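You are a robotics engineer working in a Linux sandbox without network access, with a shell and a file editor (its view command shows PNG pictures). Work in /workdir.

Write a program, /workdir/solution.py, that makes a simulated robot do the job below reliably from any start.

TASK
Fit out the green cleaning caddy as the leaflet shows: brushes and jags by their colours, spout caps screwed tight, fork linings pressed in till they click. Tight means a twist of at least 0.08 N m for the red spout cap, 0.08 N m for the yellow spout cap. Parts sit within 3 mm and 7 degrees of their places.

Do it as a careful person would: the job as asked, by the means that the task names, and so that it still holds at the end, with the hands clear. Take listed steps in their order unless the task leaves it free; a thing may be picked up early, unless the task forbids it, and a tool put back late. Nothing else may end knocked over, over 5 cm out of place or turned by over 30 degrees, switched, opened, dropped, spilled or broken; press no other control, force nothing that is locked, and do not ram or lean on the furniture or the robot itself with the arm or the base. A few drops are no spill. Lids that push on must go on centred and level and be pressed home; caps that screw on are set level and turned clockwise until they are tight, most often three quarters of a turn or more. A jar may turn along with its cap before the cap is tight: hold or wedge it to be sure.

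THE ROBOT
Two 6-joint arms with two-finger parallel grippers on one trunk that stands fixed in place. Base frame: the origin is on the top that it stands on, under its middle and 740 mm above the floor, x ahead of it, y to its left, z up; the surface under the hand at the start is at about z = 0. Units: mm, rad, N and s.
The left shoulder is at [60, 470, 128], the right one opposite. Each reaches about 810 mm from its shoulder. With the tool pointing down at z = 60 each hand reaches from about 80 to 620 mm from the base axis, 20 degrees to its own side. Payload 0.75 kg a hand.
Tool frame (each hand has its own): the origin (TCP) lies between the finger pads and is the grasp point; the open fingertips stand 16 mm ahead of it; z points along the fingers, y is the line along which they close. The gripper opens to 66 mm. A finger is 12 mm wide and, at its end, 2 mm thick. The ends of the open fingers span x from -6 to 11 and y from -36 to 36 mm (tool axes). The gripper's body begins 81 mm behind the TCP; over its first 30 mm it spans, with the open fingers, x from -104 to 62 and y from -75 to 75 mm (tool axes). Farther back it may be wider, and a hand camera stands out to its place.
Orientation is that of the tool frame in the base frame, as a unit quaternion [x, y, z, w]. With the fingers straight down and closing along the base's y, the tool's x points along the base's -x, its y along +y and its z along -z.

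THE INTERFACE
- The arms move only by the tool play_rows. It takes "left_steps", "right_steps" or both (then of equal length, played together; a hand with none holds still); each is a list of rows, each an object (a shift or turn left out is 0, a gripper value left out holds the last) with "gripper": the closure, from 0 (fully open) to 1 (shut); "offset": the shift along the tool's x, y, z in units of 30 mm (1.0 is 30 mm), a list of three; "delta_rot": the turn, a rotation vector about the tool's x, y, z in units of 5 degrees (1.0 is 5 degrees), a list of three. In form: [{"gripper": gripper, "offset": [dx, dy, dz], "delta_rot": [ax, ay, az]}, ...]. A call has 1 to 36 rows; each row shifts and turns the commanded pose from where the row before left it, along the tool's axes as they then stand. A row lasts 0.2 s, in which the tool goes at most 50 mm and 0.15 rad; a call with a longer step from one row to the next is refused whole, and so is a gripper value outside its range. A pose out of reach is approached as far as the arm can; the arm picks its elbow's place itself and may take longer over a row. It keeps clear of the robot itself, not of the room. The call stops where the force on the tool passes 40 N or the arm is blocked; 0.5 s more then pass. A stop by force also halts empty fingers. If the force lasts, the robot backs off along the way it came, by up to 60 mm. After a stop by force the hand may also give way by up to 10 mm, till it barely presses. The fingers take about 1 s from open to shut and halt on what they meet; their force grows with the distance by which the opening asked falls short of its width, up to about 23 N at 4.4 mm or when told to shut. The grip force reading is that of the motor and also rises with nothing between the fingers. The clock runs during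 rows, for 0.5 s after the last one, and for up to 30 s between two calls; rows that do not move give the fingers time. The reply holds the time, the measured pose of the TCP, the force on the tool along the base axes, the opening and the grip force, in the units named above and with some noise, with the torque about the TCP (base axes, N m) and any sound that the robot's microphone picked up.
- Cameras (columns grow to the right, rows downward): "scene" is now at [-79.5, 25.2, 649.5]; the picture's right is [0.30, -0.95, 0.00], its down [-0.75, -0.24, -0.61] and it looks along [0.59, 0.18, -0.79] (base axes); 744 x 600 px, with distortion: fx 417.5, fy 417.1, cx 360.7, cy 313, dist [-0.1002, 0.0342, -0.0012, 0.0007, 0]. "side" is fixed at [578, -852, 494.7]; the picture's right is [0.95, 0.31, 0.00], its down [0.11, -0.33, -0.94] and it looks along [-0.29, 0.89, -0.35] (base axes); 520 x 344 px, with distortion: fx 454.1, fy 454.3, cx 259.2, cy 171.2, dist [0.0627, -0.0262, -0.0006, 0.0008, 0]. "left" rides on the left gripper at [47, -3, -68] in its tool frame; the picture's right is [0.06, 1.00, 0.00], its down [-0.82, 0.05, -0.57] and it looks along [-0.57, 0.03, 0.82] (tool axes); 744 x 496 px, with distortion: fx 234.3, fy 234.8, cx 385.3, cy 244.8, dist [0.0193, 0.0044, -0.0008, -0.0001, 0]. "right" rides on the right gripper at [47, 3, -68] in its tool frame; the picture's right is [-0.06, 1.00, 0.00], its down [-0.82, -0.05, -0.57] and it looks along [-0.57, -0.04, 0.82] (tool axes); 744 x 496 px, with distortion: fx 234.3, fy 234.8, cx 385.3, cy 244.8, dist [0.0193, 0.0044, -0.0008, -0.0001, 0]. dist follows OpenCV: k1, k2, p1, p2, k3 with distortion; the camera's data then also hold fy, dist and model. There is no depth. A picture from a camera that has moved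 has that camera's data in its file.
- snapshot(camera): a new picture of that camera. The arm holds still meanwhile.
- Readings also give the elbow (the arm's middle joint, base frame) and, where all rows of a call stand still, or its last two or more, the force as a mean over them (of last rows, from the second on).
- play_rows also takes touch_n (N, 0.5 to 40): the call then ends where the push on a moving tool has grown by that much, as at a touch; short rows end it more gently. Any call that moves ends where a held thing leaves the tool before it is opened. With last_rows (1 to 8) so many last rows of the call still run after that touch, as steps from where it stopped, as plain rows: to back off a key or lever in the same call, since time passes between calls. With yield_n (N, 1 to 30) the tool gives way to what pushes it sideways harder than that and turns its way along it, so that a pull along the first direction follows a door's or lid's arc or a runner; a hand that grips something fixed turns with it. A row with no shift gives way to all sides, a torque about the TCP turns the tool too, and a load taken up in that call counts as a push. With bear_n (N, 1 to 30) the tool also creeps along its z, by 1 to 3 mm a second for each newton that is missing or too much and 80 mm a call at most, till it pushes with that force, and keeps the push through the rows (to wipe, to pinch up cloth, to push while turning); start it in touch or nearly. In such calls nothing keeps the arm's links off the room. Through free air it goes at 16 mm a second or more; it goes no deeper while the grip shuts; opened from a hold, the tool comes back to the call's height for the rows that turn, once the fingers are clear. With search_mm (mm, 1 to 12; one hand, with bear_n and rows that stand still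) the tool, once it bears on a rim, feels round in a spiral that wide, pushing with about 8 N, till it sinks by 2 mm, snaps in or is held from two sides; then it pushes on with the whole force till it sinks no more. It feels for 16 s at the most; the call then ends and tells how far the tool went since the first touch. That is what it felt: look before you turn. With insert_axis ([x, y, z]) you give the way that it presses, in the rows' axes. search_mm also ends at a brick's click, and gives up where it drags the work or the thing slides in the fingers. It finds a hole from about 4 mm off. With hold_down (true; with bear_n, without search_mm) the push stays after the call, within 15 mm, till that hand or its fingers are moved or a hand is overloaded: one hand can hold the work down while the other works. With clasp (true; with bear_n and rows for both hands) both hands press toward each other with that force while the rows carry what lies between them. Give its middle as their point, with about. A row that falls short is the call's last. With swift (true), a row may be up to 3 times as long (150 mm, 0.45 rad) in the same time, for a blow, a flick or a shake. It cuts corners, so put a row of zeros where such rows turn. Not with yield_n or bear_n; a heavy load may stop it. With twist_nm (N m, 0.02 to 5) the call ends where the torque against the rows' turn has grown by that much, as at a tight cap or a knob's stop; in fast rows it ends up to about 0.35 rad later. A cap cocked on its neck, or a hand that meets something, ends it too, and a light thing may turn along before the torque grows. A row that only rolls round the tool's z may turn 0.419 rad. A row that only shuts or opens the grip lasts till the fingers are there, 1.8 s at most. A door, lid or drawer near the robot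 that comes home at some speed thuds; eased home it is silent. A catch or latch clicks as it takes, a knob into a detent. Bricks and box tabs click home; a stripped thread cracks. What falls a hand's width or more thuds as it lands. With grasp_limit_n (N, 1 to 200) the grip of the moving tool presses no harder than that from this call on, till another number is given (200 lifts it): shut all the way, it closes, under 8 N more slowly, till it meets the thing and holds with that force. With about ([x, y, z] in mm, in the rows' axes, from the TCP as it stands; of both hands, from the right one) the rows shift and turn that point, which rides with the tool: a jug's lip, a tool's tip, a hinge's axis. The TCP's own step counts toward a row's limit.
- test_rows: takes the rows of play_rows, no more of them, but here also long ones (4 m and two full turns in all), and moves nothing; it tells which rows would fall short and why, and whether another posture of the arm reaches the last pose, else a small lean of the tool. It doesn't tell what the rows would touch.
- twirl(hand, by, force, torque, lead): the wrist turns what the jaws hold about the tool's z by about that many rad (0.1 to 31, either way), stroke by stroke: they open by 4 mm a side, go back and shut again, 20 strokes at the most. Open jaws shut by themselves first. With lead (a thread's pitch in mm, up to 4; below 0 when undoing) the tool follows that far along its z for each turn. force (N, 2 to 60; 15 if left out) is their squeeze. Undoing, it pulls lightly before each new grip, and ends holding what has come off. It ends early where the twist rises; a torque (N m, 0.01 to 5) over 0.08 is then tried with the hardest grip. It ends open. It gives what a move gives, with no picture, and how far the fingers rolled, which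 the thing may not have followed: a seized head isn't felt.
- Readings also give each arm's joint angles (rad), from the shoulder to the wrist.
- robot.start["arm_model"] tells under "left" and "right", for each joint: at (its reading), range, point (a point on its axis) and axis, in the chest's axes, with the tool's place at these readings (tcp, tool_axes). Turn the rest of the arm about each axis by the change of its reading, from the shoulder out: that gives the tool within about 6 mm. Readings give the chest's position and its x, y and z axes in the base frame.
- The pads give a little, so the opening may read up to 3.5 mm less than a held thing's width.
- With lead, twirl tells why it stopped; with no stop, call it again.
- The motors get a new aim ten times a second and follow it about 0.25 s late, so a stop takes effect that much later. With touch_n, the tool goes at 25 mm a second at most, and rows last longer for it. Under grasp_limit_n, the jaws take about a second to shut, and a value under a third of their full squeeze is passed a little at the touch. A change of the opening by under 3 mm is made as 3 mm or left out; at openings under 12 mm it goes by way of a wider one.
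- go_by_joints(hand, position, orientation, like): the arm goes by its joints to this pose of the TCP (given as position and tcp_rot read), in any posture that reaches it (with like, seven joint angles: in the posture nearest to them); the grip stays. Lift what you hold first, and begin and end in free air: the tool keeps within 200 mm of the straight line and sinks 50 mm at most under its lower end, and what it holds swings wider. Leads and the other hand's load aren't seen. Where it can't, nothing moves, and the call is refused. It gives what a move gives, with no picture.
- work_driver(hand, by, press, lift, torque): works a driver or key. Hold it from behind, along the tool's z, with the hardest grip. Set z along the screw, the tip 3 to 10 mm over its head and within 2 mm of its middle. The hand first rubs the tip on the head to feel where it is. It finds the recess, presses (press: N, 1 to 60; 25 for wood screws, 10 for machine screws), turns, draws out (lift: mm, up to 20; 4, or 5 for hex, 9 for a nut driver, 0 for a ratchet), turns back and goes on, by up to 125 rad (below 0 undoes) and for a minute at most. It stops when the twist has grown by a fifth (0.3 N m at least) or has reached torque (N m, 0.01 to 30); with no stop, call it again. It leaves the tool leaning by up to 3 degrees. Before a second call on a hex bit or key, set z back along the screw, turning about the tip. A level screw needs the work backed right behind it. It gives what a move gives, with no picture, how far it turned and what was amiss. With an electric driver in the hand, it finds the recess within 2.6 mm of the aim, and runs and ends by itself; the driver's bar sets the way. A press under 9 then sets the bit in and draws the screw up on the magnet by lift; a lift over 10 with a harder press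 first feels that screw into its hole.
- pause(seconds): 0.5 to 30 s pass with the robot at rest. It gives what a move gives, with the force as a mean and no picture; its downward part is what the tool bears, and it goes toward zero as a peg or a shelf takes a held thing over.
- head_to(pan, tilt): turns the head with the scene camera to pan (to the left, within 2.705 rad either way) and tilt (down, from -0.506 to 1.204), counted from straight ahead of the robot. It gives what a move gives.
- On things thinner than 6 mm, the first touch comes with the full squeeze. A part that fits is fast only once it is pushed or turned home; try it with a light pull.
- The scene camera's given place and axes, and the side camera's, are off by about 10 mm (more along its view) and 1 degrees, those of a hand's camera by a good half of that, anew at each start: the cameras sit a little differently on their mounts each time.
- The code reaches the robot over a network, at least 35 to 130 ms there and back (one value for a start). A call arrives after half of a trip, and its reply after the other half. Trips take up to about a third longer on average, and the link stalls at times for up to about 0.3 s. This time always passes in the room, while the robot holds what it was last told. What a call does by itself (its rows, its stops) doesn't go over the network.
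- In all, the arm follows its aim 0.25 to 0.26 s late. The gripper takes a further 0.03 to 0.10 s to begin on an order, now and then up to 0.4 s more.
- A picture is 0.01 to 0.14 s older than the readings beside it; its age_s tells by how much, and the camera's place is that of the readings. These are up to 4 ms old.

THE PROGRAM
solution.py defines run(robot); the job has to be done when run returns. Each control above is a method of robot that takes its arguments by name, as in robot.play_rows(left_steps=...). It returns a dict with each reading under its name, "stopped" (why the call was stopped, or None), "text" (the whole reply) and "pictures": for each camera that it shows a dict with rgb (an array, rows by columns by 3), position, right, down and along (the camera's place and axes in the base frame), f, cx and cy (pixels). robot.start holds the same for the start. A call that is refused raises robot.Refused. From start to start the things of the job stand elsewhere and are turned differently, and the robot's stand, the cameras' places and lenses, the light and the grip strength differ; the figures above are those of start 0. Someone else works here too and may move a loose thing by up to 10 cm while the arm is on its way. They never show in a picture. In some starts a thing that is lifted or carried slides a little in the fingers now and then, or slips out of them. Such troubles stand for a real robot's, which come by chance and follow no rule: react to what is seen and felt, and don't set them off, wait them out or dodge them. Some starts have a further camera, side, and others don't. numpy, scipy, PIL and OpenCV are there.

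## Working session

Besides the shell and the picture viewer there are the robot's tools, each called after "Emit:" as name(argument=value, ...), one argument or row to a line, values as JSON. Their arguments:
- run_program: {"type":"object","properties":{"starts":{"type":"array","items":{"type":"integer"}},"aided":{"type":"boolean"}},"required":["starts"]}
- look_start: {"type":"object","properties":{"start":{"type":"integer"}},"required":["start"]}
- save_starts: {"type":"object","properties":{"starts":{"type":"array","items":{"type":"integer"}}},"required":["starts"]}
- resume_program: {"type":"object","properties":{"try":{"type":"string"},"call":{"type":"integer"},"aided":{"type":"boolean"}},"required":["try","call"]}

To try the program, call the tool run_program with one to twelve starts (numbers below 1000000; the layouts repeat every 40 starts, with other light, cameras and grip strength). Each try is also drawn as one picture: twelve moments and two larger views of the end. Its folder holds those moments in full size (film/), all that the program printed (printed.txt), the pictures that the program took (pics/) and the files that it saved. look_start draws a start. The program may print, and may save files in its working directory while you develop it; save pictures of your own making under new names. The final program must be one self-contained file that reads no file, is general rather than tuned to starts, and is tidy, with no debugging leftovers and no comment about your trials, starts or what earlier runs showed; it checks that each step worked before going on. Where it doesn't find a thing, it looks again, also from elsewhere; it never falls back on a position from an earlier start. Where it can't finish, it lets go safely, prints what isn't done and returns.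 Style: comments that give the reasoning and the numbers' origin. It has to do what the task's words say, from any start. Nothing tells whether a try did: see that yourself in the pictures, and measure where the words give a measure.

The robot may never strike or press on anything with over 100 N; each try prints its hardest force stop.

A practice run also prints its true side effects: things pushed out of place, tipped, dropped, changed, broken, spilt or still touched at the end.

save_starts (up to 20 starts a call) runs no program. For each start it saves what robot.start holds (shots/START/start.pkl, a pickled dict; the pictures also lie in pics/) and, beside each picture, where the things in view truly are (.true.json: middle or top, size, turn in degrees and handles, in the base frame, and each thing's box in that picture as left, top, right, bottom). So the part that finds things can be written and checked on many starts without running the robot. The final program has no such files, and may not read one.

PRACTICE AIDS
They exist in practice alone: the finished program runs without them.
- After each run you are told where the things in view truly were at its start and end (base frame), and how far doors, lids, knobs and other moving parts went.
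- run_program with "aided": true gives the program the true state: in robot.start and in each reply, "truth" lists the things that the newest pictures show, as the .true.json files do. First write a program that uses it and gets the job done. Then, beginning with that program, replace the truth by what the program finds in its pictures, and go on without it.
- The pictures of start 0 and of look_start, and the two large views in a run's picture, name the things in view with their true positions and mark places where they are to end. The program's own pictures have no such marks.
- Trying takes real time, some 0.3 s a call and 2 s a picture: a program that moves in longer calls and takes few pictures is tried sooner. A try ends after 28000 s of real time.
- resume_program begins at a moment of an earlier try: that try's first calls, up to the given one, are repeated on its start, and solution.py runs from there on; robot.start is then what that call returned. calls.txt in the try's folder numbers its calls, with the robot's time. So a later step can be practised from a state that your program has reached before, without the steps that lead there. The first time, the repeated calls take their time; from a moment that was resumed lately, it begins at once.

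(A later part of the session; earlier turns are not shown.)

```bash
cd /workdir; cat src/70_planning.py src/80_bench.py
```

```text
# ======================================================================================
# Planning: where to look from, how to get there, and which grasps take a part to its place
# ======================================================================================

def raised(pose, height):
    return shift(0, 0, height) @ pose


def backed_off(tool):
    return tool @ shift(0, 0, -STANDOFF)


def posture_cost(arm, tools):
    """Zero for easy postures; it rises toward full stretch, a tight fold and a straight wrist."""
    q = arm.inverse(tools)
    with np.errstate(invalid="ignore"):
        usable = in_range(arm.hand, q, 0.07) & (q[..., 2] > 0.42) & (q[..., 2] < 2.85) & (np.abs(q[..., 3]) < 2.2) & (q[..., 4] > 0.3)
    cost = 3 * np.maximum(0, np.abs(q[..., 2] - 1.65) - 0.75) + 3 * np.maximum(0, 0.6 - q[..., 4])
    return np.where(usable, cost, np.inf)


def arm_gaps(world, arm, q, leeway=0.0):
    """How far the elbow and the forearm, as balls of 45 mm radius, keep from the room, and the arm from what the robot refuses.

    The berth round the arm's foot is known only roughly, so it may be given some leeway: test_rows has the last word.
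    """
    elbow, wrist, tools = chain(arm.hand, q)
    bulge = elbow + 65 * unit(elbow - wrist)  # the upper arm stands out behind the elbow
    balls = apply(arm.base, np.linspace(bulge, wrist, 5).reshape(-1, 3))
    gaps = np.min([solid.distance(apply(inv(pose), balls)) for solid, pose in world.room()], axis=0)
    berth = 2 + leeway + gripper(FULL_OPENING).gaps(tools, [(BERTH, shift(*SHOULDER[arm.hand][:2]))], 30)
    barred = [300 * np.abs(q - refused).max(1) - 20 - 5 * len(arm.barred) for refused in arm.barred]
    return np.min([gaps.reshape(5, -1).min(0) - 45, berth] + barred, axis=0)


def within_reach(hand, tool):
    """The pose, drawn in toward the shoulder if the arm would have to stretch out for it."""
    wrist = tool[:3, 3] - HAND * tool[:3, 2] - SHOULDER[hand]
    out = np.hypot(*wrist[:2])
    most = np.sqrt(max(580 ** 2 - wrist[2] ** 2, 1))
    return shift(*(wrist[:2] * min(0, most / out - 1))) @ tool


def route(world, arm, target, body, without=()):
    """Joint angles to pass through so that the body gets to the target well clear of everything.

    The stops to choose from are ways out of each end (up, back, as the arm came) and then random ones.
    The shortest route through them is tested, its first blocked leg struck out, and so on. Near
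    its ends, a route may be as tight as those ends are. If it can, it also passes above all that
    may have been moved since it was last seen.
    """
    obstacles, wanted = world.hazards(without), 14.0 if world.surveyed else 25.0
    ends = np.array([arm.joints, arm.inverse(target)])
    if np.isnan(ends).any():
        raise Setback("a pose is out of reach")
    end_tools = arm.forward(ends)
    end_gaps = np.minimum(body.gaps(end_tools, obstacles, wanted), arm_gaps(world, arm, ends))
    end_needs = np.minimum(0.7 * end_gaps, end_gaps - 1)
    levers = np.array([450, 450, 400, 300, 300, 120])  # mm that the hand moves per rad of each joint

    def lowest(tools):
        return (tools[:, 2, :3] @ body.corners.T).min(1) + tools[:, 2, 3]

    def clear(q, slack):
        tools = arm.forward(q)
        from_ends = (np.abs(tools[:, None, :3] - end_tools[:, :3]) @ (100, 100, 100, 1)).sum(2)
        need = np.minimum(wanted - slack, (end_needs + (0.08 - 0.006 * slack) * from_ends).min(1))
        climbed = lowest(end_tools) - 8 + 0.7 * np.maximum(0, np.linalg.norm(tools[:, None, :2, 3] - end_tools[:, :2, 3], axis=2) - 20)
        high = (slack > 0) | (lowest(tools) > np.minimum(110, climbed.min(1)))
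        return high & (np.minimum(body.gaps(tools, obstacles, wanted), arm_gaps(world, arm, q)) >= need)

    def usable(q):
        q = q[in_range(arm.hand, q, 0.05) & (q[:, 2] > 0.35) & (q[:, 4] > 0.25)]
        return q[clear(q, 0.1)] if len(q) else q

    ways_out = [within_reach(arm.hand, shift(0, 0, up) @ tool @ shift(0, 0, -back)) for tool in end_tools
                for up, back in ((35, 0), (0, 50), (80, 0), (30, 110), (140, 0), (210, 30))]
    ways_out = arm.inverse(np.array(ways_out))
    ways_out[:, 4] = np.minimum(ways_out[:, 4], JOINT_RANGE[arm.hand][4, 1] - 0.1)
    stops, random = np.vstack([ends, usable(np.vstack([ways_out, *arm.trail[:-1]]))]), np.random.default_rng(0)
    for slack in (0, 0.1, 0.1, 3, 6, 9):
        lengths = np.abs((stops[:, None] - stops) * levers).max(2)
        weights, passed = lengths + 30, set()
        for _ in range(25 + len(stops)):
            before = dijkstra(weights, indices=1, return_predecessors=True)[1]
            if before[0] < 0:
                break
            path = [0]
            while path[-1] != 1:
                path.append(before[path[-1]])
            for a, b in sorted(set(zip(path, path[1:])) - passed, key=min):
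                if not clear(np.linspace(stops[a], stops[b], int(lengths[a, b] / 14) + 2), slack).all():
                    weights[a, b] = weights[b, a] = np.inf
                    break
                passed.add((a, b))
            else:
                return list(stops[path])
        mixed = np.take_along_axis(stops, random.integers(len(stops), size=(40, 6)), 0)
        stops = np.vstack([stops, usable(mixed + random.normal(size=(40, 6)) * 70 / levers)[:14]])
    arm.barred.append(ends[1])
    raise Setback("there is no clear way")


def viewpoints(world, arm, target, distance, without=()):
    """Clear poses that have the target that far ahead of the open fingers, with their costs and eyes."""
    leans = [np.zeros(3)] + [rot_z(k * np.pi / 4)[:3, 0] * lean * DEG for k in range(8) for lean in (22, 45)]
    tools = np.array([shift(*target) @ turn(lean) @ rot_z(k * np.pi / 4) @ DOWN @ shift(0.2 * distance, 0, -distance)
                      for lean in leans for k in range(8)])
    costs = posture_cost(arm, tools) + 1.5 * (1 + tools[:, 2, 2])
    tools, costs = tools[np.isfinite(costs)], costs[np.isfinite(costs)]
    if not len(tools):
        return []
    q, eyes = arm.inverse(tools), (tools @ arm.mount)[:, :3, 3]
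    costs += 0.25 * np.abs(q - arm.joints).max(1)
    clear = np.minimum(gripper(FULL_OPENING).gaps(tools, world.hazards(), 30), arm_gaps(world, arm, q)) > 26
    probes = np.add(target, np.vstack([np.eye(3), -np.eye(3)[:2]]) * 8)
    others = world.things(without) + world.room()
    return [(cost + 4 * (1 - in_sight(eye, probes, others, 0).mean()), tool, eye)
            for cost, tool, eye in zip(costs[clear], tools[clear], eyes[clear])]


Pick = collections.namedtuple("Pick", "cost arm grasp tool opening skew lift")

# Ways to take a part, the best first. Where it is tight the jaws have less to `spare`, under the
# leaflet they `lift` less, in a corner they come at the part `skew` degrees out of square and
# turn it as they shut, and by the arm's own foot they need `leeway`.
Way = collections.namedtuple("Way", "cost spare lift skew leeway", defaults=(None, 18, 0, 0))
WAYS = [Way(0), Way(0.8, 9), Way(4, 9, lift=8), Way(5, 22, skew=10), Way(6, 9, leeway=8), Way(7, 22, skew=18),
        Way(8, 22, skew=10, leeway=8), Way(10, 30, skew=28), Way(11, 9, leeway=18), Way(12, 22, skew=10, leeway=18)]


class Plan:
    """The cheapest chain of grasps from wherever a part lies to its place.

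    The left arm does the fitting, since only it can stand upright over all of the caddy. A part
    beyond its reach, or lying so that no one grasp suits both ends, is first put down on a free
    spot. With no place given, any free spot will do.
    """

    EXTRA_MOVE = 3.5
    RELEASE = 10.0  # how much wider than the part the fingers open to let go

    def __init__(self, world, arms, part, place=None, goal=None):
        self.world, self.arms, self.part, self.kind, self.place, self.goal = world, arms, part, part.kind, place, goal
        self.to_goal = self.fitting_costs(self.kind.grasps)[0]
        self.reserved = []  # space that the part is not to be put down in

    def holds(self, poses, grasps, tilt):
        """Tool poses, from above and with the closing line near level, and their pose, grasp and turn."""
        turned, held = poses[:, None] @ self.kind.turns, np.array([grasp.tool for grasp in grasps])
        up = np.einsum("ptj,gjk->pgtk", turned[..., 2, :3], held[:, :3, :3])  # the vertical in the tool's axes
        p, g, t = np.nonzero((up[..., 2] < -0.45) & (np.abs(up[..., 1]) < tilt))
        return turned[p, t] @ held[g], p, g, t

    def tool_costs(self, arm, tools, openings, rise, without=(), leeway=0.0):
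        """The cost of each pose with the way to it along the fingers and the way up from it."""
        back, up = backed_off(tools), raised(tools, rise)
        costs = posture_cost(arm, np.array([tools, back, up])).max(0) + 1.2 * (1 + tools[:, 2, 2]) + 3 * tools[:, 2, 1] ** 2
        gaps = np.where(np.isfinite(costs), 12.0, 0.0)
        if gaps.any():
            postures = arm.inverse(np.array([tools, back])[:, gaps > 0])
            gaps[gaps > 0] = np.min([arm_gaps(self.world, arm, q, leeway) for q in postures], axis=0).clip(max=12)
        things = self.world.things([self.part, *without]) + self.world.room()
        # The fingers may come closer to the ground than to other things: a touch does no harm.
        checks = (tools, self.world.ground(), 3.5), (tools, things, 1), ((tools + back) / 2, things, 0), (back, things, 0), (up, things, 0)
        for opening in np.unique(openings):
            for poses, obstacles, bonus in checks:
                alive = (gaps > 2.5) & (openings == opening)
                gaps[alive] = np.minimum(gaps[alive], gripper(opening).gaps(poses[alive], obstacles, 12) + bonus)
        return np.where(gaps > 2.5, costs + ((12 - gaps) / 6) ** 2, np.inf)

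    def costs(self, hand, poses, grasps, rise, tilt):
        """What it costs to put the part at each pose by each grasp, and its best symmetric turn there."""
        tools, p, g, t = self.holds(poses, grasps, tilt)
        openings = np.array([min(FULL_OPENING, grasp.pinch.width + self.RELEASE) for grasp in grasps])
        costs = np.full((len(poses), len(grasps), len(self.kind.turns)), np.inf)
        costs[p, g, t] = self.tool_costs(self.arms[hand], tools, openings[g], rise)
        return costs.min(2), costs.argmin(2)

    def fitting_costs(self, grasps, slack=0.0):
        if self.place is None:
            return np.full(len(grasps), np.inf), None
        goal = raised(self.goal, self.kind.drop + slack)
        (costs,), (turns,) = self.costs("left", goal[None], grasps, self.place.depth + 12, 0.4)
        for k, grasp in enumerate(grasps):
            blind = max(0, grasp.tool[2, 0])  # the foot leans away from the camera, behind the part
            blind += self.kind.solid.distance((grasp.tool @ self.arms["left"].mount)[:3, 3]) < 30  # the part covers the lens
            costs[k] += grasp.pinch.cost + angle_between(grasp.tool[:3, 2], -EZ) + 2 * blind
            if grasp.pinch.cost == NOT_TO_FIT:
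                costs[k] = np.inf
        return costs, turns

    def neighbours(self):
        return self.world.things([self.part]) + self.world.room() + self.reserved

    def spots(self):
        """A few free, level spots, the roomier the better: some that suit both arms, and some for each alone."""
        xy = np.mgrid[110:490:15, -300:660:15].reshape(2, -1).T.astype(float)
        radius = self.kind.solid.radius
        rim = ring(0.7 * radius + 10, 0, sides=8)[:, :2]
        levels = self.world.level((xy[:, None] + np.r_[rim, rim * 0.5]).reshape(-1, 2)).reshape(len(xy), -1)
        level = levels.max(1)
        free = np.min([solid.distance(apply(inv(pose), np.c_[xy, level.clip(0) + 15])) for solid, pose in self.neighbours()], axis=0)
        good = (levels.min(1) > level - 0.5) & (level > -1) & (level < MAT + 1) & (free > 0.7 * radius + 10)
        xy, level, room = xy[good], level[good], np.minimum(free[good] - radius + 40, 130)
        fan = np.array([turn(rot_z(k * np.pi / 4)[:3, 0] * lean * DEG) @ DOWN for k in range(8) for lean in (15, 40, 60)])
        tools = np.array([shift(*spot, 35) for spot in xy]).reshape(-1, 1, 4, 4) @ fan
        left, right = (np.exp(-posture_cost(self.arms[hand], tools)).mean(1) for hand in HANDS)
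        spots = []
        for ease in [left * right] * 4 + [left] * 3 + [right]:
            if (ease * room).any():
                best = (ease * room).argmax()
                spots.append((xy[best], level[best]))
                room = room * np.clip((np.linalg.norm(xy - xy[best], axis=1) - 45) / 60, 0, 1)
        return spots

    def free(self, poses):
        """Those of these poses of the part that keep a finger's breadth from its neighbours, and off the mat's edge."""
        poses = np.reshape(poses, (-1, 4, 4))
        solid = self.kind.solid
        return poses[(solid.gaps(poses, self.neighbours(), 11) > 10) & (solid.gaps(raised(poses, 5), self.world.ground(), 5) > 4)]

    def parking(self):
        """Poses to put the part down in, the cost from each on, and the cost from each grasp on."""
        poses = self.free([self.kind.laid(orientation, *spot) for spot in self.spots()
                           for park in self.kind.parks for orientation in self.kind.yawed(park)])
        pinches = np.array([grasp.pinch.cost for grasp in self.kind.grasps])
        costs = {hand: self.costs(hand, poses, self.kind.grasps, 20, 0.2)[0] + pinches / 2 for hand in HANDS}
        onward = {"left": self.to_goal, "right": np.full(len(pinches), np.inf)}
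        values = self.EXTRA_MOVE * (poses[:, 2, 2] < 0.9)
        for _ in range(4 if self.place else 1):  # a part upside down and out of reach takes that many moves
            if self.place:
                values = self.EXTRA_MOVE + np.min([(costs[hand] + onward[hand]).min(1) for hand in HANDS], axis=0)
            onward = {hand: np.minimum(onward[hand], (costs[hand] + values[:, None]).min(0, initial=np.inf)) for hand in HANDS}
        return poses, values, onward

    def picks(self, way, without):
        """All picks of the part that are made in this way, each with its grasp's number."""
        grasps, skew, spare = self.kind.grasps, way.skew * DEG, way.spare or self.kind.spare
        tools, _, g, _ = self.holds(self.part.pose[None], grasps, 0.75)
        skews = np.array([turn(skew * rot_y(k * np.pi / 4)[:3, 0]) for k in range(8 if skew else 1)])
        pads = np.array([shift(*grasp.pinch.pad) for grasp in grasps])[g, None]
        tools, g = (tools[:, None] @ pads @ skews @ np.linalg.inv(pads)).reshape(-1, 4, 4), np.repeat(g, len(skews))
        openings = np.array([min(FULL_OPENING, grasp.pinch.width + spare) for grasp in grasps])[g]
        itself, lift = [(self.kind.solid, self.part.pose)], way.lift + self.world.sunk(self.part)
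        for arm in self.arms.values():
            costs = self.tool_costs(arm, tools, openings, lift, without, way.leeway)
            for k in np.flatnonzero(np.isfinite(costs)):
                if not skew or gripper(openings[k]).gaps(np.array([tools[k], tools[k] @ shift(0, 0, -15)]), itself, 3).min() > 2:
                    cost = costs[k] + grasps[g[k]].pinch.cost / 2 + 0.08 * abs(arm.inverse(tools[k])[5])
                    cost += 2.0 * sum(tools[k, :3, :3].ravel() @ tried[:3, :3].ravel() > 2.8 for tried in self.part.shunned)
                    yield g[k], Pick(cost, arm, grasps[g[k]], tools[k], openings[k], skew, lift)

    def pick(self, keep=None, without=()):
        """The best way to take the part from where it is now, or None; `keep` is the way under way."""
        best, best_cost = None, np.inf
        for way in WAYS:
            if best_cost < way.cost + self.to_goal.min():
                break
            for k, pick in sorted(self.picks(way, without), key=lambda pair: pair[1].cost + self.to_goal[pair[0]]):
                cost = pick.cost + way.cost - 1.0 * (keep is not None and pick.tool[:3, :3].ravel() @ keep.tool[:3, :3].ravel() > 2.95)
                onward = self.to_goal[k] if pick.arm.hand == "left" else np.inf
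                if self.place is None or min(cost + onward, best_cost) > cost + self.EXTRA_MOVE + self.to_goal.min():
                    onward = self.parking[2][pick.arm.hand][k]
                if cost + onward < best_cost:
                    best, best_cost = pick, cost + onward
        return best and best._replace(cost=best_cost)

    def hindrance(self):
        """A plan to move aside the loose neighbour that is most in the hand's way, if that helps."""
        loose = [part for part in self.world.parts if part is not self.part and part.pose is not None and part.place is None
                 and self.world.sunk(part) < MAT + 1]
        pick = self.pick(without=loose)
        if pick is None or not loose:
            return None
        hand, tools = gripper(pick.opening), np.array([pick.tool, backed_off(pick.tool), raised(pick.tool, pick.lift)])
        aside = Plan(self.world, self.arms, min(loose, key=lambda part: hand.gaps(tools, [(part.kind.solid, part.pose)], 50).min()))
        aside.reserved = [(hand, raised(tool, -20)) for tool in tools[:2]]
        return aside

    def destination(self, arm, may_fit=True):
        """Where to take the part, held as it is: (pose, whether that is its place).

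        Where it sits deeper in the fingers than planned, it is let go a little short of the ground.
        """
        grasp = Grasp(inv(arm.grip), arm.pinch)
        fitting, turns = np.inf, None
        for slack in (0, 3) if arm.hand == "left" and may_fit else ():
            if not np.isfinite(fitting):
                (fitting,), turns = self.fitting_costs([grasp], slack)
        for slack in () if fitting <= self.EXTRA_MOVE + self.to_goal.min() < np.inf else (0, 3, 10):
            poses, values, _ = self.parking
            costs, parked_turns = self.costs(arm.hand, raised(poses, slack), [grasp], 20, 0.35 + 0.04 * slack)
            totals = costs[:, 0] + np.minimum(values, 100)
            if totals.min(initial=np.inf) < fitting:
                k = totals.argmin()
                return poses[k] @ self.kind.turns[parked_turns[k, 0]], False
        if np.isfinite(fitting):
            return self.goal @ self.kind.turns[turns[0]], True
        return self.last_resort(arm), False

    def last_resort(self, arm):
        """A pose on a free spot for a part that can't be put down so that it stays: the lowest, to topple least."""
        poses = self.free([self.kind.laid(rot_z(k * np.pi / 4) @ DOWN @ rot_y(lean * DEG) @ arm.grip, xy, level + 2)
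                           for xy, level in self.spots() for k in range(8) for lean in range(-60, 61, 20)])
        openings = np.full(len(poses), min(FULL_OPENING, arm.pinch.width + self.RELEASE))
        costs = self.tool_costs(arm, poses @ inv(arm.grip), openings, 20) + (poses @ np.r_[self.kind.solid.centre, 1])[:, 2] / 5
        if not np.isfinite(costs).any():
            raise Setback(f"there is nowhere to put the {self.kind.name}")
        return poses[costs.argmin()]
# ======================================================================================
# Moving the hands about and looking over the bench
# ======================================================================================

class Bench:
    # Spots (caddy frame) whose pictures together cover the mat and the table round it.
    SPOTS = [(60, -330), (230, -320), (-140, -300), (-150, -80), (130, -80), (130, 80), (-150, 150), (0, 310), (150, 350), (0, 0)]

    def __init__(self, robot):
        self.robot = robot
        self.arms = {hand: Arm(robot, hand) for hand in HANDS}
        self.world = None

    def go(self, arm, target):
        """Takes a hand to a pose by a clear way, with the other one out of it."""
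        for other in self.arms.values():
            if other is not arm:
                self.rest(other)
        self.travel(arm, target)

    def rest(self, arm):
        home = shift(300, 0.9 * SHOULDER[arm.hand][1] - 20, 270) @ DOWN
        if apart(arm.tool, home)[0] > 90:
            self.travel(arm, home)

    def travel(self, arm, target):
        if arm.adrift:
            arm.anchor()
        body = gripper(round(arm.width))
        if arm.held:
            body = Solid(body.pieces + arm.held.kind.solid.moved(arm.grip).pieces)
        reply = arm.travel(route(self.world, arm, target, body))
        self.check_hold(arm)
        if reply["stopped"]:
            raise Setback("the arm was stopped on its way")

    def check_hold(self, arm):
        """The fingers run together when a part leaves them."""
        if arm.held and arm.width < max(0.5 * arm.pinch.width, arm.pinch.width - 12):
            part, arm.held = arm.held, None
            part.last_seen = np.r_[arm.tool[:2, 3], MAT]
            raise Setback(f"the {part.kind.name} slipped out of the fingers")

    def look(self, arm, about=()):
        """A picture, and all that it tells about the arm, what it holds and the parts other than these."""
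        view = self.world.prepare(arm.look())
        if self.world.surveyed:
            carried = [(arm.held.kind.solid, arm.tool @ arm.grip)] if arm.held else []
            self.world.survey.trim(view, [thing for thing in self.world.things() if thing[0] is not CADDY] + carried)
            if arm.held:
                self.world.refit_grip(view)
            self.world.review(view, about)
        return view

    def look_at(self, target, distance, eyes=(), about=()):
        """A picture of a spot, by whichever hand has the best view unlike those from these eyes."""
        choices = [(cost + 3 * sum(angle_between(eye - target, used - target) < 30 * DEG for used in eyes), arm, tool)
                   for arm in self.arms.values() for cost, tool, eye in viewpoints(self.world, arm, target, distance, about)]
        for _, arm, tool in sorted(choices, key=lambda choice: choice[0])[:3]:
            with contextlib.suppress(Setback):
                self.go(arm, tool)
                if arm.width < FULL_OPENING - 3:
                    arm.open_to(FULL_OPENING)
                return self.look(arm, about)
        return None

    def survey(self):
        """Finds the caddy, calibrates both arms on it and finds the parts."""
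        caddy = find_caddy(self.robot.start["pictures"]["scene"])
        for pan in (0.3, 0.8, -0.2, -0.7, 0.3):
            if caddy is None:
                self.robot.head_to(pan=pan, tilt=0.95)
                caddy = find_caddy(self.robot.snapshot(camera="scene")["pictures"]["scene"])
        if caddy is None:
            raise Setback("the caddy is nowhere to be seen")
        world = self.world = World(Survey(self.arms, caddy), list(leaflet()))
        views = [view for arm in self.arms.values() for view in self.calibrate(arm)]
        for view in self.sweep(170, []):
            world.survey.sight(view)
            views.append(view)
        for view in views:
            view.camera = view.arm.camera(view.q)
            world.prepare(view)
        note("survey", len(world.survey.sightings), pose_text(truth_caddy() @ inv(world.caddy)))  # DEV
        world.detect(views, world.parts)
        eyes = [view.eye for view in views]
        for view in self.sweep(120, eyes) if world.lost() else ():
            views = views[-15:] + [view]
            world.detect([view], world.lost())
            if not world.lost():
                break
        world.detect(views, world.lost())
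        world.surveyed = True

    def calibrate(self, arm):
        """Views the caddy from postures that differ as much as they can, until six views have told."""
        survey, views, used = self.world.survey, [], []
        corners = apply(self.world.caddy, CADDY.corners[::3])
        tools = np.array([tool for y in (-330, -220, -110, 0, 110) for distance in (130, 200)
                          for cost, tool, _ in viewpoints(self.world, arm, apply(self.world.caddy, (0, y, DECK)), distance) if cost < 6])
        seen = np.einsum("nij,kj->nki", inv(tools @ arm.mount), np.c_[corners, np.ones(len(corners))])
        in_picture = ((np.abs(seen[..., 0]) < 1.4 * seen[..., 2]) & (np.abs(seen[..., 1] + 0.3 * seen[..., 2]) < 0.65 * seen[..., 2])).mean(1)
        costs = 6 * (1 - in_picture) + np.linalg.norm(seen[..., :3], axis=2).mean(1) / 80 + posture_cost(arm, tools)
        q = arm.inverse(tools)
        for _ in range(12):
            novelty = np.min([np.linalg.norm((q - other) * (1, 1, 1, 1.5, 1.5, 0.6), axis=1) for other in used], axis=0) if used else 0
            k = np.argmin(costs + 0.2 * np.abs(q - arm.joints).max(1) - 2 * np.minimum(novelty, 1.3) + (0 if used else 8 * tools[:, 2, 2]))
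            costs[k] = np.inf
            with contextlib.suppress(Setback):
                self.go(arm, tools[k])
                views.append(arm.look())
                if not arm.mounted:
                    arm.calibrate_mount(views[-1])
                used.append(q[k])
                survey.sight(views[-1])
            if survey.count(arm) == 6:
                return views
        raise Setback(f"the {arm.hand} hand's camera can't make out the caddy")

    def sweep(self, distance, eyes, spots=None):
        """Pictures of the whole bench, one by one, taken from other sides than these eyes."""
        for spot in spots or self.SPOTS:
            view = self.look_at(apply(self.world.caddy, (*spot, 30)), distance, eyes)
            if view:
                eyes.append(view.eye)
                yield view

    def find(self, part):
        """Looks for a lost part: round where it was last, then further and further off."""
        last, eyes, views = apply(inv(self.world.caddy), part.last_seen)[:2], [], []
        spots = [last, last] + sorted(self.SPOTS, key=lambda spot: np.linalg.norm(last - spot))
        for view in itertools.chain(self.sweep(170, eyes, spots), self.sweep(110, eyes, spots)):
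            views = views[-3:] + [view]
            self.world.detect(views, self.world.lost())
            if part.pose is not None:
                return
        raise Setback(f"the {part.kind.name} can't be found")
```

```bash
cd /workdir; cat src/45_models.py src/47_kinds.py
```

```text
# ======================================================================================
# The shapes of the job, fitted to close pictures from the hand cameras. A part's origin is
# the middle of its foot and its z points up when it is in its place.
# ======================================================================================

MAT = 12.0  # the mat's top over the table
DECK = 42.0  # the caddy's deck over the table
END_TOP, PIN_TOP = 62.1, 62.5  # the tops of the caddy's two end blocks and of the guide's pin


def caddy_shape():
    """The caddy in its own frame: origin on the table under its middle, y along it, label at -x."""
    pieces = [box((-72, 72), (-150, 150), (MAT, DECK), "green"), lathe([(2.7, DECK), (2.7, PIN_TOP)], "pale", (42, 45), 12)]
    marks = [rectangle((-32, 75), (57.2, 106.2), DECK), rectangle((-30, -102), (35.2, 35.2), DECK),
             rectangle((38, -40), (45.2, 45.2), DECK), ring(25.6, DECK, (-36, -28), 48), ring(4.4, DECK, (42, 105), 16)]
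    for side in (1, -1):
        pieces.append(box((-74.6, 74.6), (145.2 * side, 178.6 * side), (MAT, END_TOP), "green", bevel=2.5))
        pieces.append(box((71.7 * side, 74.9 * side), (-150, 150), (MAT, 48.9), "green"))
        marks.append(rectangle((0, 162 * side), (70.8, 16.8), END_TOP))
    return Solid(pieces, [Mark(points, EZ) for points in marks], rounded=True)


def block_shape():
    bands = (("blue", -52.5, -17.5), ("yellow", -17.5, 17.5), ("red", 17.5, 52.5))
    marks = [Mark(ring(2.75, 40, (x, y), 12), EZ) for x in (-15, 15) for y in (-35, 0, 35)]
    for y in (-17.5, 17.5):
        marks += [Mark([(-28, y, z), (28, y, z)], EZ * (z - 20)) for z in (0, 40)]
        marks += [Mark([(x, y, 0), (x, y, 40)], EX * x) for x in (-28, 28)]
    return Solid([box((-28, 28), ys, (0, 40), colour) for colour, *ys in bands], marks)


def tin_shape():
    return Solid([lathe([(25, 0), (25, 22)], "pale", sides=36), lathe([(25.1, 22), (25.1, 30)], "blue", sides=36)],
                 [Mark(ring(19.5, 30, sides=36), EZ, "pale")] +
                 [Mark(ring(25.1, 22, sides=36)[[k - 1, k]], rot_z((k - 0.5) * np.pi / 18)[:3, 0]) for k in range(36)])


def guide_shape():
    return Solid([lathe([(8.85, 0), (9.45, 4), (9.85, 11.9), (4.55, 30)], "brass")],
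                 [Mark(ring(3.1, 30, sides=16), EZ, "black"), Mark(ring(3.1, 0, sides=16), -EZ, "black")])


def bottle_shape(colour, half, shoulder, top, label_half, bands):
    """A square bottle with the same bands (colour, from, to) on all four sides."""
    marks = [Mark(ring(7.8, top), EZ)]
    for quarter in range(4):
        R = rot_z(quarter * np.pi / 2)
        for band, low, high in bands:
            corners = [(half, -label_half, low), (half, label_half, low), (half, label_half, high), (half, -label_half, high)]
            marks.append(Mark(apply(R, corners), R[:3, 0], band))
    return Solid([box((-half, half), (-half, half), (0, shoulder), colour, bevel=3.2),
                  lathe([(9.7, shoulder - 1), (9.7, top)], colour)], marks, rounded=True)


def cap_shape(colour):
    return Solid([lathe([(13.45, 0), (13.45, 17.4)], colour), lathe([(7, 17.4), (3.9, 23)], colour, sides=16),
                  lathe([(3.9, 23), (1.95, 40)], colour, sides=12)], [Mark(ring(11, 0), -EZ)])


def rod_shape(colour, neck, neck_top, head, head_top, tip, metal):
    """A jag or a brush: a stem, a coloured collar, a neck and a head."""
    return Solid([lathe([(2.3, 0), (2.3, 14)], "brass", sides=12), lathe([(4.5, 14), (4.5, 25.7)], colour, sides=16),
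                  lathe([(neck, 25.7), (neck, neck_top)], "brass", sides=8),
                  lathe([(head, neck_top), (head, head_top), (0.5, tip)], metal, sides=16)], spacing=1.5)


def handle_shape():
    return Solid([lathe([(3.9, 0), (3.9, 21.2)], "brass", sides=12), lathe([(7.9, 21.2), (8.9, 29.6), (8.4, 41)], "walnut"),
                  lathe([(8.4, 41), (12, 62), (12, 97), (8, 110)], "walnut")])


def fork_shape():
    def plate(*corners):
        return prism([(side * x, z) for x, z in corners for side in (1, -1)], (-8, 8), "black")
    horns = [box((25.9 * side, 42 * side), (-8, 8), (107.7, 140), "black") for side in (1, -1)]
    return Solid([plate((35, 0), (35, 45.5), (26.9, 70)), plate((26.9, 70), (42, 100), (42, 107.7))] + horns)


def lining_shape():
    pieces = []
    for side in (1, -1):
        half = [(0, 8.4), (25.3 * side, 8.4), (25.3 * side, 43.4), (19.7 * side, 43.4), (0, 19.1)]
        pieces += [prism(half, (-12.5, 12.5), "orange"), box((-25.3, 25.3), (9.5 * side, 12.5 * side), (0, 8.4), "orange")]
    return Solid(pieces)


def leaflet_shape(ys):
    return Solid([prism([(198, 0), (204, 0), (367, 266), (361, 266)], ys)])


CADDY = caddy_shape()
# What stands fast round the caddy, in the caddy's frame: what things may rest on, and the rest.
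TABLE = Solid([box((-420, 440), (-1300, 432), (-60, 0))])
MAT_SHAPE = Solid([box((-113.4, 194), (-429, 428), (-60, MAT))])
RACK_SOCKETS = [(145, y, 18.5) for y in range(-140, 141, 56)]  # where the foot of a part in a holder stands
FORK_SOCKETS, HANDLE_SOCKET = [(135, 235, 15), (135, 305, 15)], (100, -395, 16)
HOLDERS = [Solid([box((134, 156), (-160, 160), (0, 31.5))]), Solid([box((87, 114), (-408.5, -382), (0, 38))]),
           Solid([box((x - 44.5, x + 44.5), (y - 16, y + 16), (0, 38)) for x, y, _ in FORK_SOCKETS])]
LEAFLETS = [leaflet_shape((-215, 215)), leaflet_shape((-1100, -620))]
OTHER_KIT = Solid([box((-120, 200), (-1200, -442), (0, MAT)), box((-110, 190), (-1200, -477), (MAT, 110))])
WALLS = Solid([box((-700, 600), (453, 600), (-50, 900)), box((495, 600), (-1300, 600), (-50, 900))])
UNSEEN = Solid([box((-330, 440), (-470, 432), (0, 100)), box((85, 185), (217, 323), (0, 160)), box((81, 120), (-414, -376), (0, 130))])
# The robot's own head post and the feet of its arms, in the base frame, and the berth that test_rows gives those feet.
ROBOT_PARTS = [Solid([lathe([(55, 0), (55, 100)], sides=12),
                      Piece(np.vstack([ring(28, 100, sides=12), ring(28, 700, (-90, 0), 12)]))])]
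ROBOT_PARTS += [Solid([lathe([(108, 0), (108, 22)], at=shoulder[:2], sides=12), lathe([(88, 22), (66, 180)], at=shoulder[:2], sides=12)])
                for shoulder in SHOULDER.values()]
BERTH = Solid([lathe([(130, 0), (130, 80)], sides=12), lathe([(68, 80), (68, 200)], sides=12)])
# ======================================================================================
# The kinds of part: how they can lie, how they can be held, and where each one belongs
# ======================================================================================

ROUND = 24  # a round part counts as having this many equal turns
UPRIGHT, ON_SIDE, UPSIDE_DOWN, FLAT = np.eye(4), rot_y(90 * DEG), rot_y(180 * DEG), rot_x(90 * DEG)

# The pads meet a part at `point`, closing along `axis`. `pad` is the spot of the pads that
# lies there, in the tool's frame; they carry best at their middle, 6 mm from their ends.
Pinch = collections.namedtuple("Pinch", "point axis width cost pad", defaults=(0.0, (3, 0, 10)))
NOT_TO_FIT = 6.0  # the cost of a pinch that will only do to get a part out of a corner


class Kind:
    """`rests` are the ways it may be found, and `parks` those in which it is safe to put it down.

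    `key` is the colour that gives it away; it may stand `sunk` deep in one of the holders' `sockets`.
    The jaws come at it `spare` mm wider than it is. A `slender` part swings easily in the fingers,
    and a `soft` one is flattened by them.
    """

    def __init__(self, name, solid, symmetry, key, parks, rests, pinches, sockets=(), sunk=0.0, slender=False, soft=False):
        self.name, self.solid, self.key, self.sockets, self.sunk = name, solid, key, sockets, sunk
        self.slender, self.soft = slender, soft
        self.spare = 14.0 if slender else 22.0
        self.drop = 4.0 if slender else 0.0  # how far it may slide down its hole by itself
        self.parks, self.rests, self.pinches = parks, parks + rests, pinches
        self.turns = np.array([rot_z(2 * np.pi * k / symmetry) for k in range(symmetry)])

    def yawed(self, rest):
        """The rest at every 15 degrees of yaw that makes a difference."""
        count = ROUND // len(self.turns) if abs(rest[2, 2]) > 0.99 else ROUND
        return [rot_z(2 * np.pi * k / ROUND) @ rest for k in range(count)]

    def laid(self, orientation, xy, level):
        """The pose with this orientation that has its middle over xy and rests on a level."""
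        middle = apply(orientation, self.solid.centre)
        foot = apply(orientation, self.solid.corners)[:, 2].min()
        return shift(xy[0] - middle[0], xy[1] - middle[1], level - foot) @ orientation

    def squeezed(self, pinch, width):
        """Its shape between fingers that stand so far apart."""
        squash = np.diag(np.r_[1 - (1 - width / pinch.width) * np.abs(pinch.axis), 1])
        return self.solid.moved(shift(*pinch.point) @ squash @ inv(shift(*pinch.point))) if self.soft else self.solid

    def spun_like(self, pose, other):
        """The pose turned about the part's own axis, as far as its symmetry allows, to be most like another."""
        M, pitch = pose[:3, :3].T @ other[:3, :3], 2 * np.pi / len(self.turns)
        angle = np.arctan2(M[1, 0] - M[0, 1], M[0, 0] + M[1, 1])
        return pose @ rot_z(angle if len(self.turns) == ROUND else round(angle / pitch) * pitch)

    def key_area(self):
        """The key colour's area in a picture: on average a body shows a quarter of its surface."""
        keyed = self.solid.skin[2] == COLOURS.index(self.key)
        return keyed.sum() / 600 * sum(piece.hull.area for piece in self.solid.pieces) / 4

    def key_heights(self):
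        """How high over its support the key colour may show; heights close together count as one."""
        points, _, colours = self.solid.skin
        keyed = points[colours == COLOURS.index(self.key)]
        heights = sorted(np.percentile(apply(self.laid(rest, (0, 0), 0), keyed)[:, 2], 65) for rest in self.rests)
        return heights[:1] + heights[-1:] if heights[-1] - heights[0] > 20 else [np.mean(heights)]

    def grasps(self):
        """Pinches from every 15 degrees round the closing line that leave the hand clear of the part."""
        grasps = []
        for pinch in self.pinches:
            across = turn(swing(EY, pinch.axis)) @ DOWN
            flips = (0, np.pi) if len(self.turns) == 1 or pinch.axis[2] else (0,)  # else a turn of the part does it
            tools = np.array([shift(*pinch.point) @ across @ rot_y(lean) @ rot_z(flip) @ inv(shift(*pinch.pad))
                              for lean in np.arange(24) * 15 * DEG for flip in flips])
            clear = gripper(pinch.width + 4).gaps(tools, [(self.solid, np.eye(4))], 5) > 0.7
            grasps += [Grasp(tool, pinch) for tool in tools[clear]]
        return grasps


Grasp = collections.namedtuple("Grasp", "tool pinch")  # the tool's pose in the part's frame


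def bottle_kind(name, colour, key, half, shoulder, top, label_half, bands):
    pinches = [Pinch((0, 0, shoulder * 0.5), EY, 2 * half), Pinch((0, 0, shoulder * 0.75), EY, 2 * half, 0.2),
               Pinch((0, 0, 12), EY, 2 * half, 2.0), Pinch((0, 0, shoulder - 8), EY, 2 * half, 1.5),
               Pinch((0, 0, 7), EY, 2 * half, NOT_TO_FIT)]
    pinches += [Pinch((0, 0, top - 6), rot_z(angle * DEG)[:3, 1], 19.4, 3.0) for angle in (0, 30, 60)]
    return Kind(name, bottle_shape(colour, half, shoulder, top, label_half, bands), 4, key, [UPRIGHT, ON_SIDE], [], pinches)


def cap_kind(colour):
    pinches = [Pinch((0, 0, 10), EY, 26.7), Pinch((0, 0, 25), EY, 7.4, NOT_TO_FIT, (3, 0, 13))]
    return Kind(colour + " cap", cap_shape(colour), ROUND, colour, [UPRIGHT, ON_SIDE], [rot_y(117 * DEG)], pinches)


def rod_kind(colour, name, head, solid):
    # Only pads that cover most of the collar keep a rod from swinging when its foot is pushed.
    pinches = [Pinch((0, 0, 20), EY, 9.0, 0.0, (3, 0, 12)), Pinch((0, 0, 20), EY, 9.0, 1.5, (3, 0, 14)),
               Pinch((0, 0, 45), EY, 2 * head, NOT_TO_FIT, (3, 0, 13))]
    return Kind(f"{colour} {name}", solid, ROUND, colour, [rot_y(88 * DEG)], [], pinches, RACK_SOCKETS, 14, slender=True)


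BLOCK = Kind("tip block", block_shape(), 1, "yellow", [UPRIGHT, FLAT, inv(FLAT)], [ON_SIDE, inv(ON_SIDE), UPSIDE_DOWN],
             [Pinch((0, 0, 32), EX, 56), Pinch((0, 0, 20), EX, 56, 0.3), Pinch((0, 0, 20), EZ, 40, 0.3),
              Pinch((0, 26, 32), EX, 56, 4.0), Pinch((0, -26, 32), EX, 56, 4.0)])
GUIDE = Kind("brass guide", guide_shape(), ROUND, "brass", [UPRIGHT, rot_y(102 * DEG)], [rot_y(87 * DEG)],
             [Pinch((0, 0, 11), EY, 19.6), Pinch((0, 0, 14), EY, 19.6, 2.0, (3, 0, 14))])
TIN = Kind("patch tin", tin_shape(), ROUND, "blue", [UPRIGHT, ON_SIDE], [UPSIDE_DOWN],
           [Pinch((0, 0, 24), EY, 50.2), Pinch((0, 0, 15), EY, 50, 0.2)])
JAGS = {colour: rod_kind(colour, "jag", head, rod_shape(colour, 2, 36.4, head, 53, 57, "brass"))
        for colour, head in (("red", 2.5), ("yellow", 3.2), ("blue", 4.4))}
BRUSHES = {colour: rod_kind(colour, "brush", head, rod_shape(colour, 0.9, 32, head, 73.5, 75, "copper"))
           for colour, head in (("red", 2.7), ("yellow", 3.5), ("blue", 4.3))}
SOLVENT = bottle_kind("solvent bottle", "brown", "brown", 22, 72.3, 86, 17, (("pale", 32.3, 51.4), ("red", 51.4, 57.5)))
OIL = bottle_kind("oil bottle", "pale", "yellow", 17, 66.3, 80, 13, (("yellow", 46.4, 51.1),))
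RED_CAP, YELLOW_CAP = cap_kind("red"), cap_kind("yellow")
HANDLE = Kind("rod handle", handle_shape(), ROUND, "walnut", [ON_SIDE], [],
              [Pinch((0, 0, 69), EY, 24), Pinch((0, 0, 85), EY, 24, 0.6)], [HANDLE_SOCKET], 22)
FORK = Kind("fork", fork_shape(), 2, "black", [FLAT, UPRIGHT], [],
            [Pinch((0, 0, z), EY, 16, (z - 62) / 40) for z in (62, 76, 83, 90)] + [Pinch((0, 0, 70), EX, 54, 1.0)],
            FORK_SOCKETS, 23)
LINING = Kind("fork lining", lining_shape(), 2, "orange", [UPRIGHT, FLAT], [ON_SIDE, UPSIDE_DOWN],
              [Pinch((0, 0, 14), EY, 25), Pinch((0, 0, 21), EX, 50.2), Pinch((0, 0, 32), EX, 50.2, 0.6)] +
              [Pinch((x, 8, 21.6), EZ, 43.2, NOT_TO_FIT) for x in (21, -21)], soft=True)

# A place is a pose in its host's frame. The host is the caddy (None) or the part in an earlier
# place, and `depth` is how far the part travels in it.
Place = collections.namedtuple("Place", "name kind host pose depth fix", defaults=(None,))


def leaflet():
    """The places in the leaflet's order."""
    yield Place("tip block", BLOCK, None, shift(-32, 75, DECK - 20), 20)
    yield Place("brass guide", GUIDE, None, shift(42, 45, DECK), PIN_TOP - DECK)
    yield Place("patch tin", TIN, None, shift(-36, -28, DECK - 14), 14)
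    for row, kinds in ((-15, JAGS), (15, BRUSHES)):
        for y, colour in ((35, "red"), (0, "yellow"), (-35, "blue")):
            yield Place(kinds[colour].name, kinds[colour], "tip block", shift(row, y, 26.2), 13.8)
    yield Place("solvent bottle", SOLVENT, None, shift(38, -40, DECK - 24), 24)
    yield Place("oil bottle", OIL, None, shift(-30, -102, DECK - 24), 24)
    yield Place("red cap", RED_CAP, "solvent bottle", shift(0, 0, 78.8), 7.2, "screw")
    yield Place("yellow cap", YELLOW_CAP, "oil bottle", shift(0, 0, 72.8), 7.2, "screw")
    yield Place("rod handle", HANDLE, None, shift(42, 105, DECK - 22), 22)
    for name, y in (("left fork", 162), ("right fork", -162)):
        yield Place(name, FORK, None, shift(0, y, END_TOP - 42), 42)
    for side in ("left", "right"):
        yield Place(side + " lining", LINING, side + " fork", shift(0, 0, 100), 31.4, "click")


CAP_PITCH, THREAD = 3.0, 12.4  # mm a turn, and rad from the thread's start to its end: just short of two turns
CAP_OPENING = 49.0  # 11 mm to spare on each side of a cap
TIGHT = 0.08  # N m, as the task asks
CAP_TWIST = 0.15  # well over that, since the twist is reckoned from the motors, but short of where the pads slip
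```

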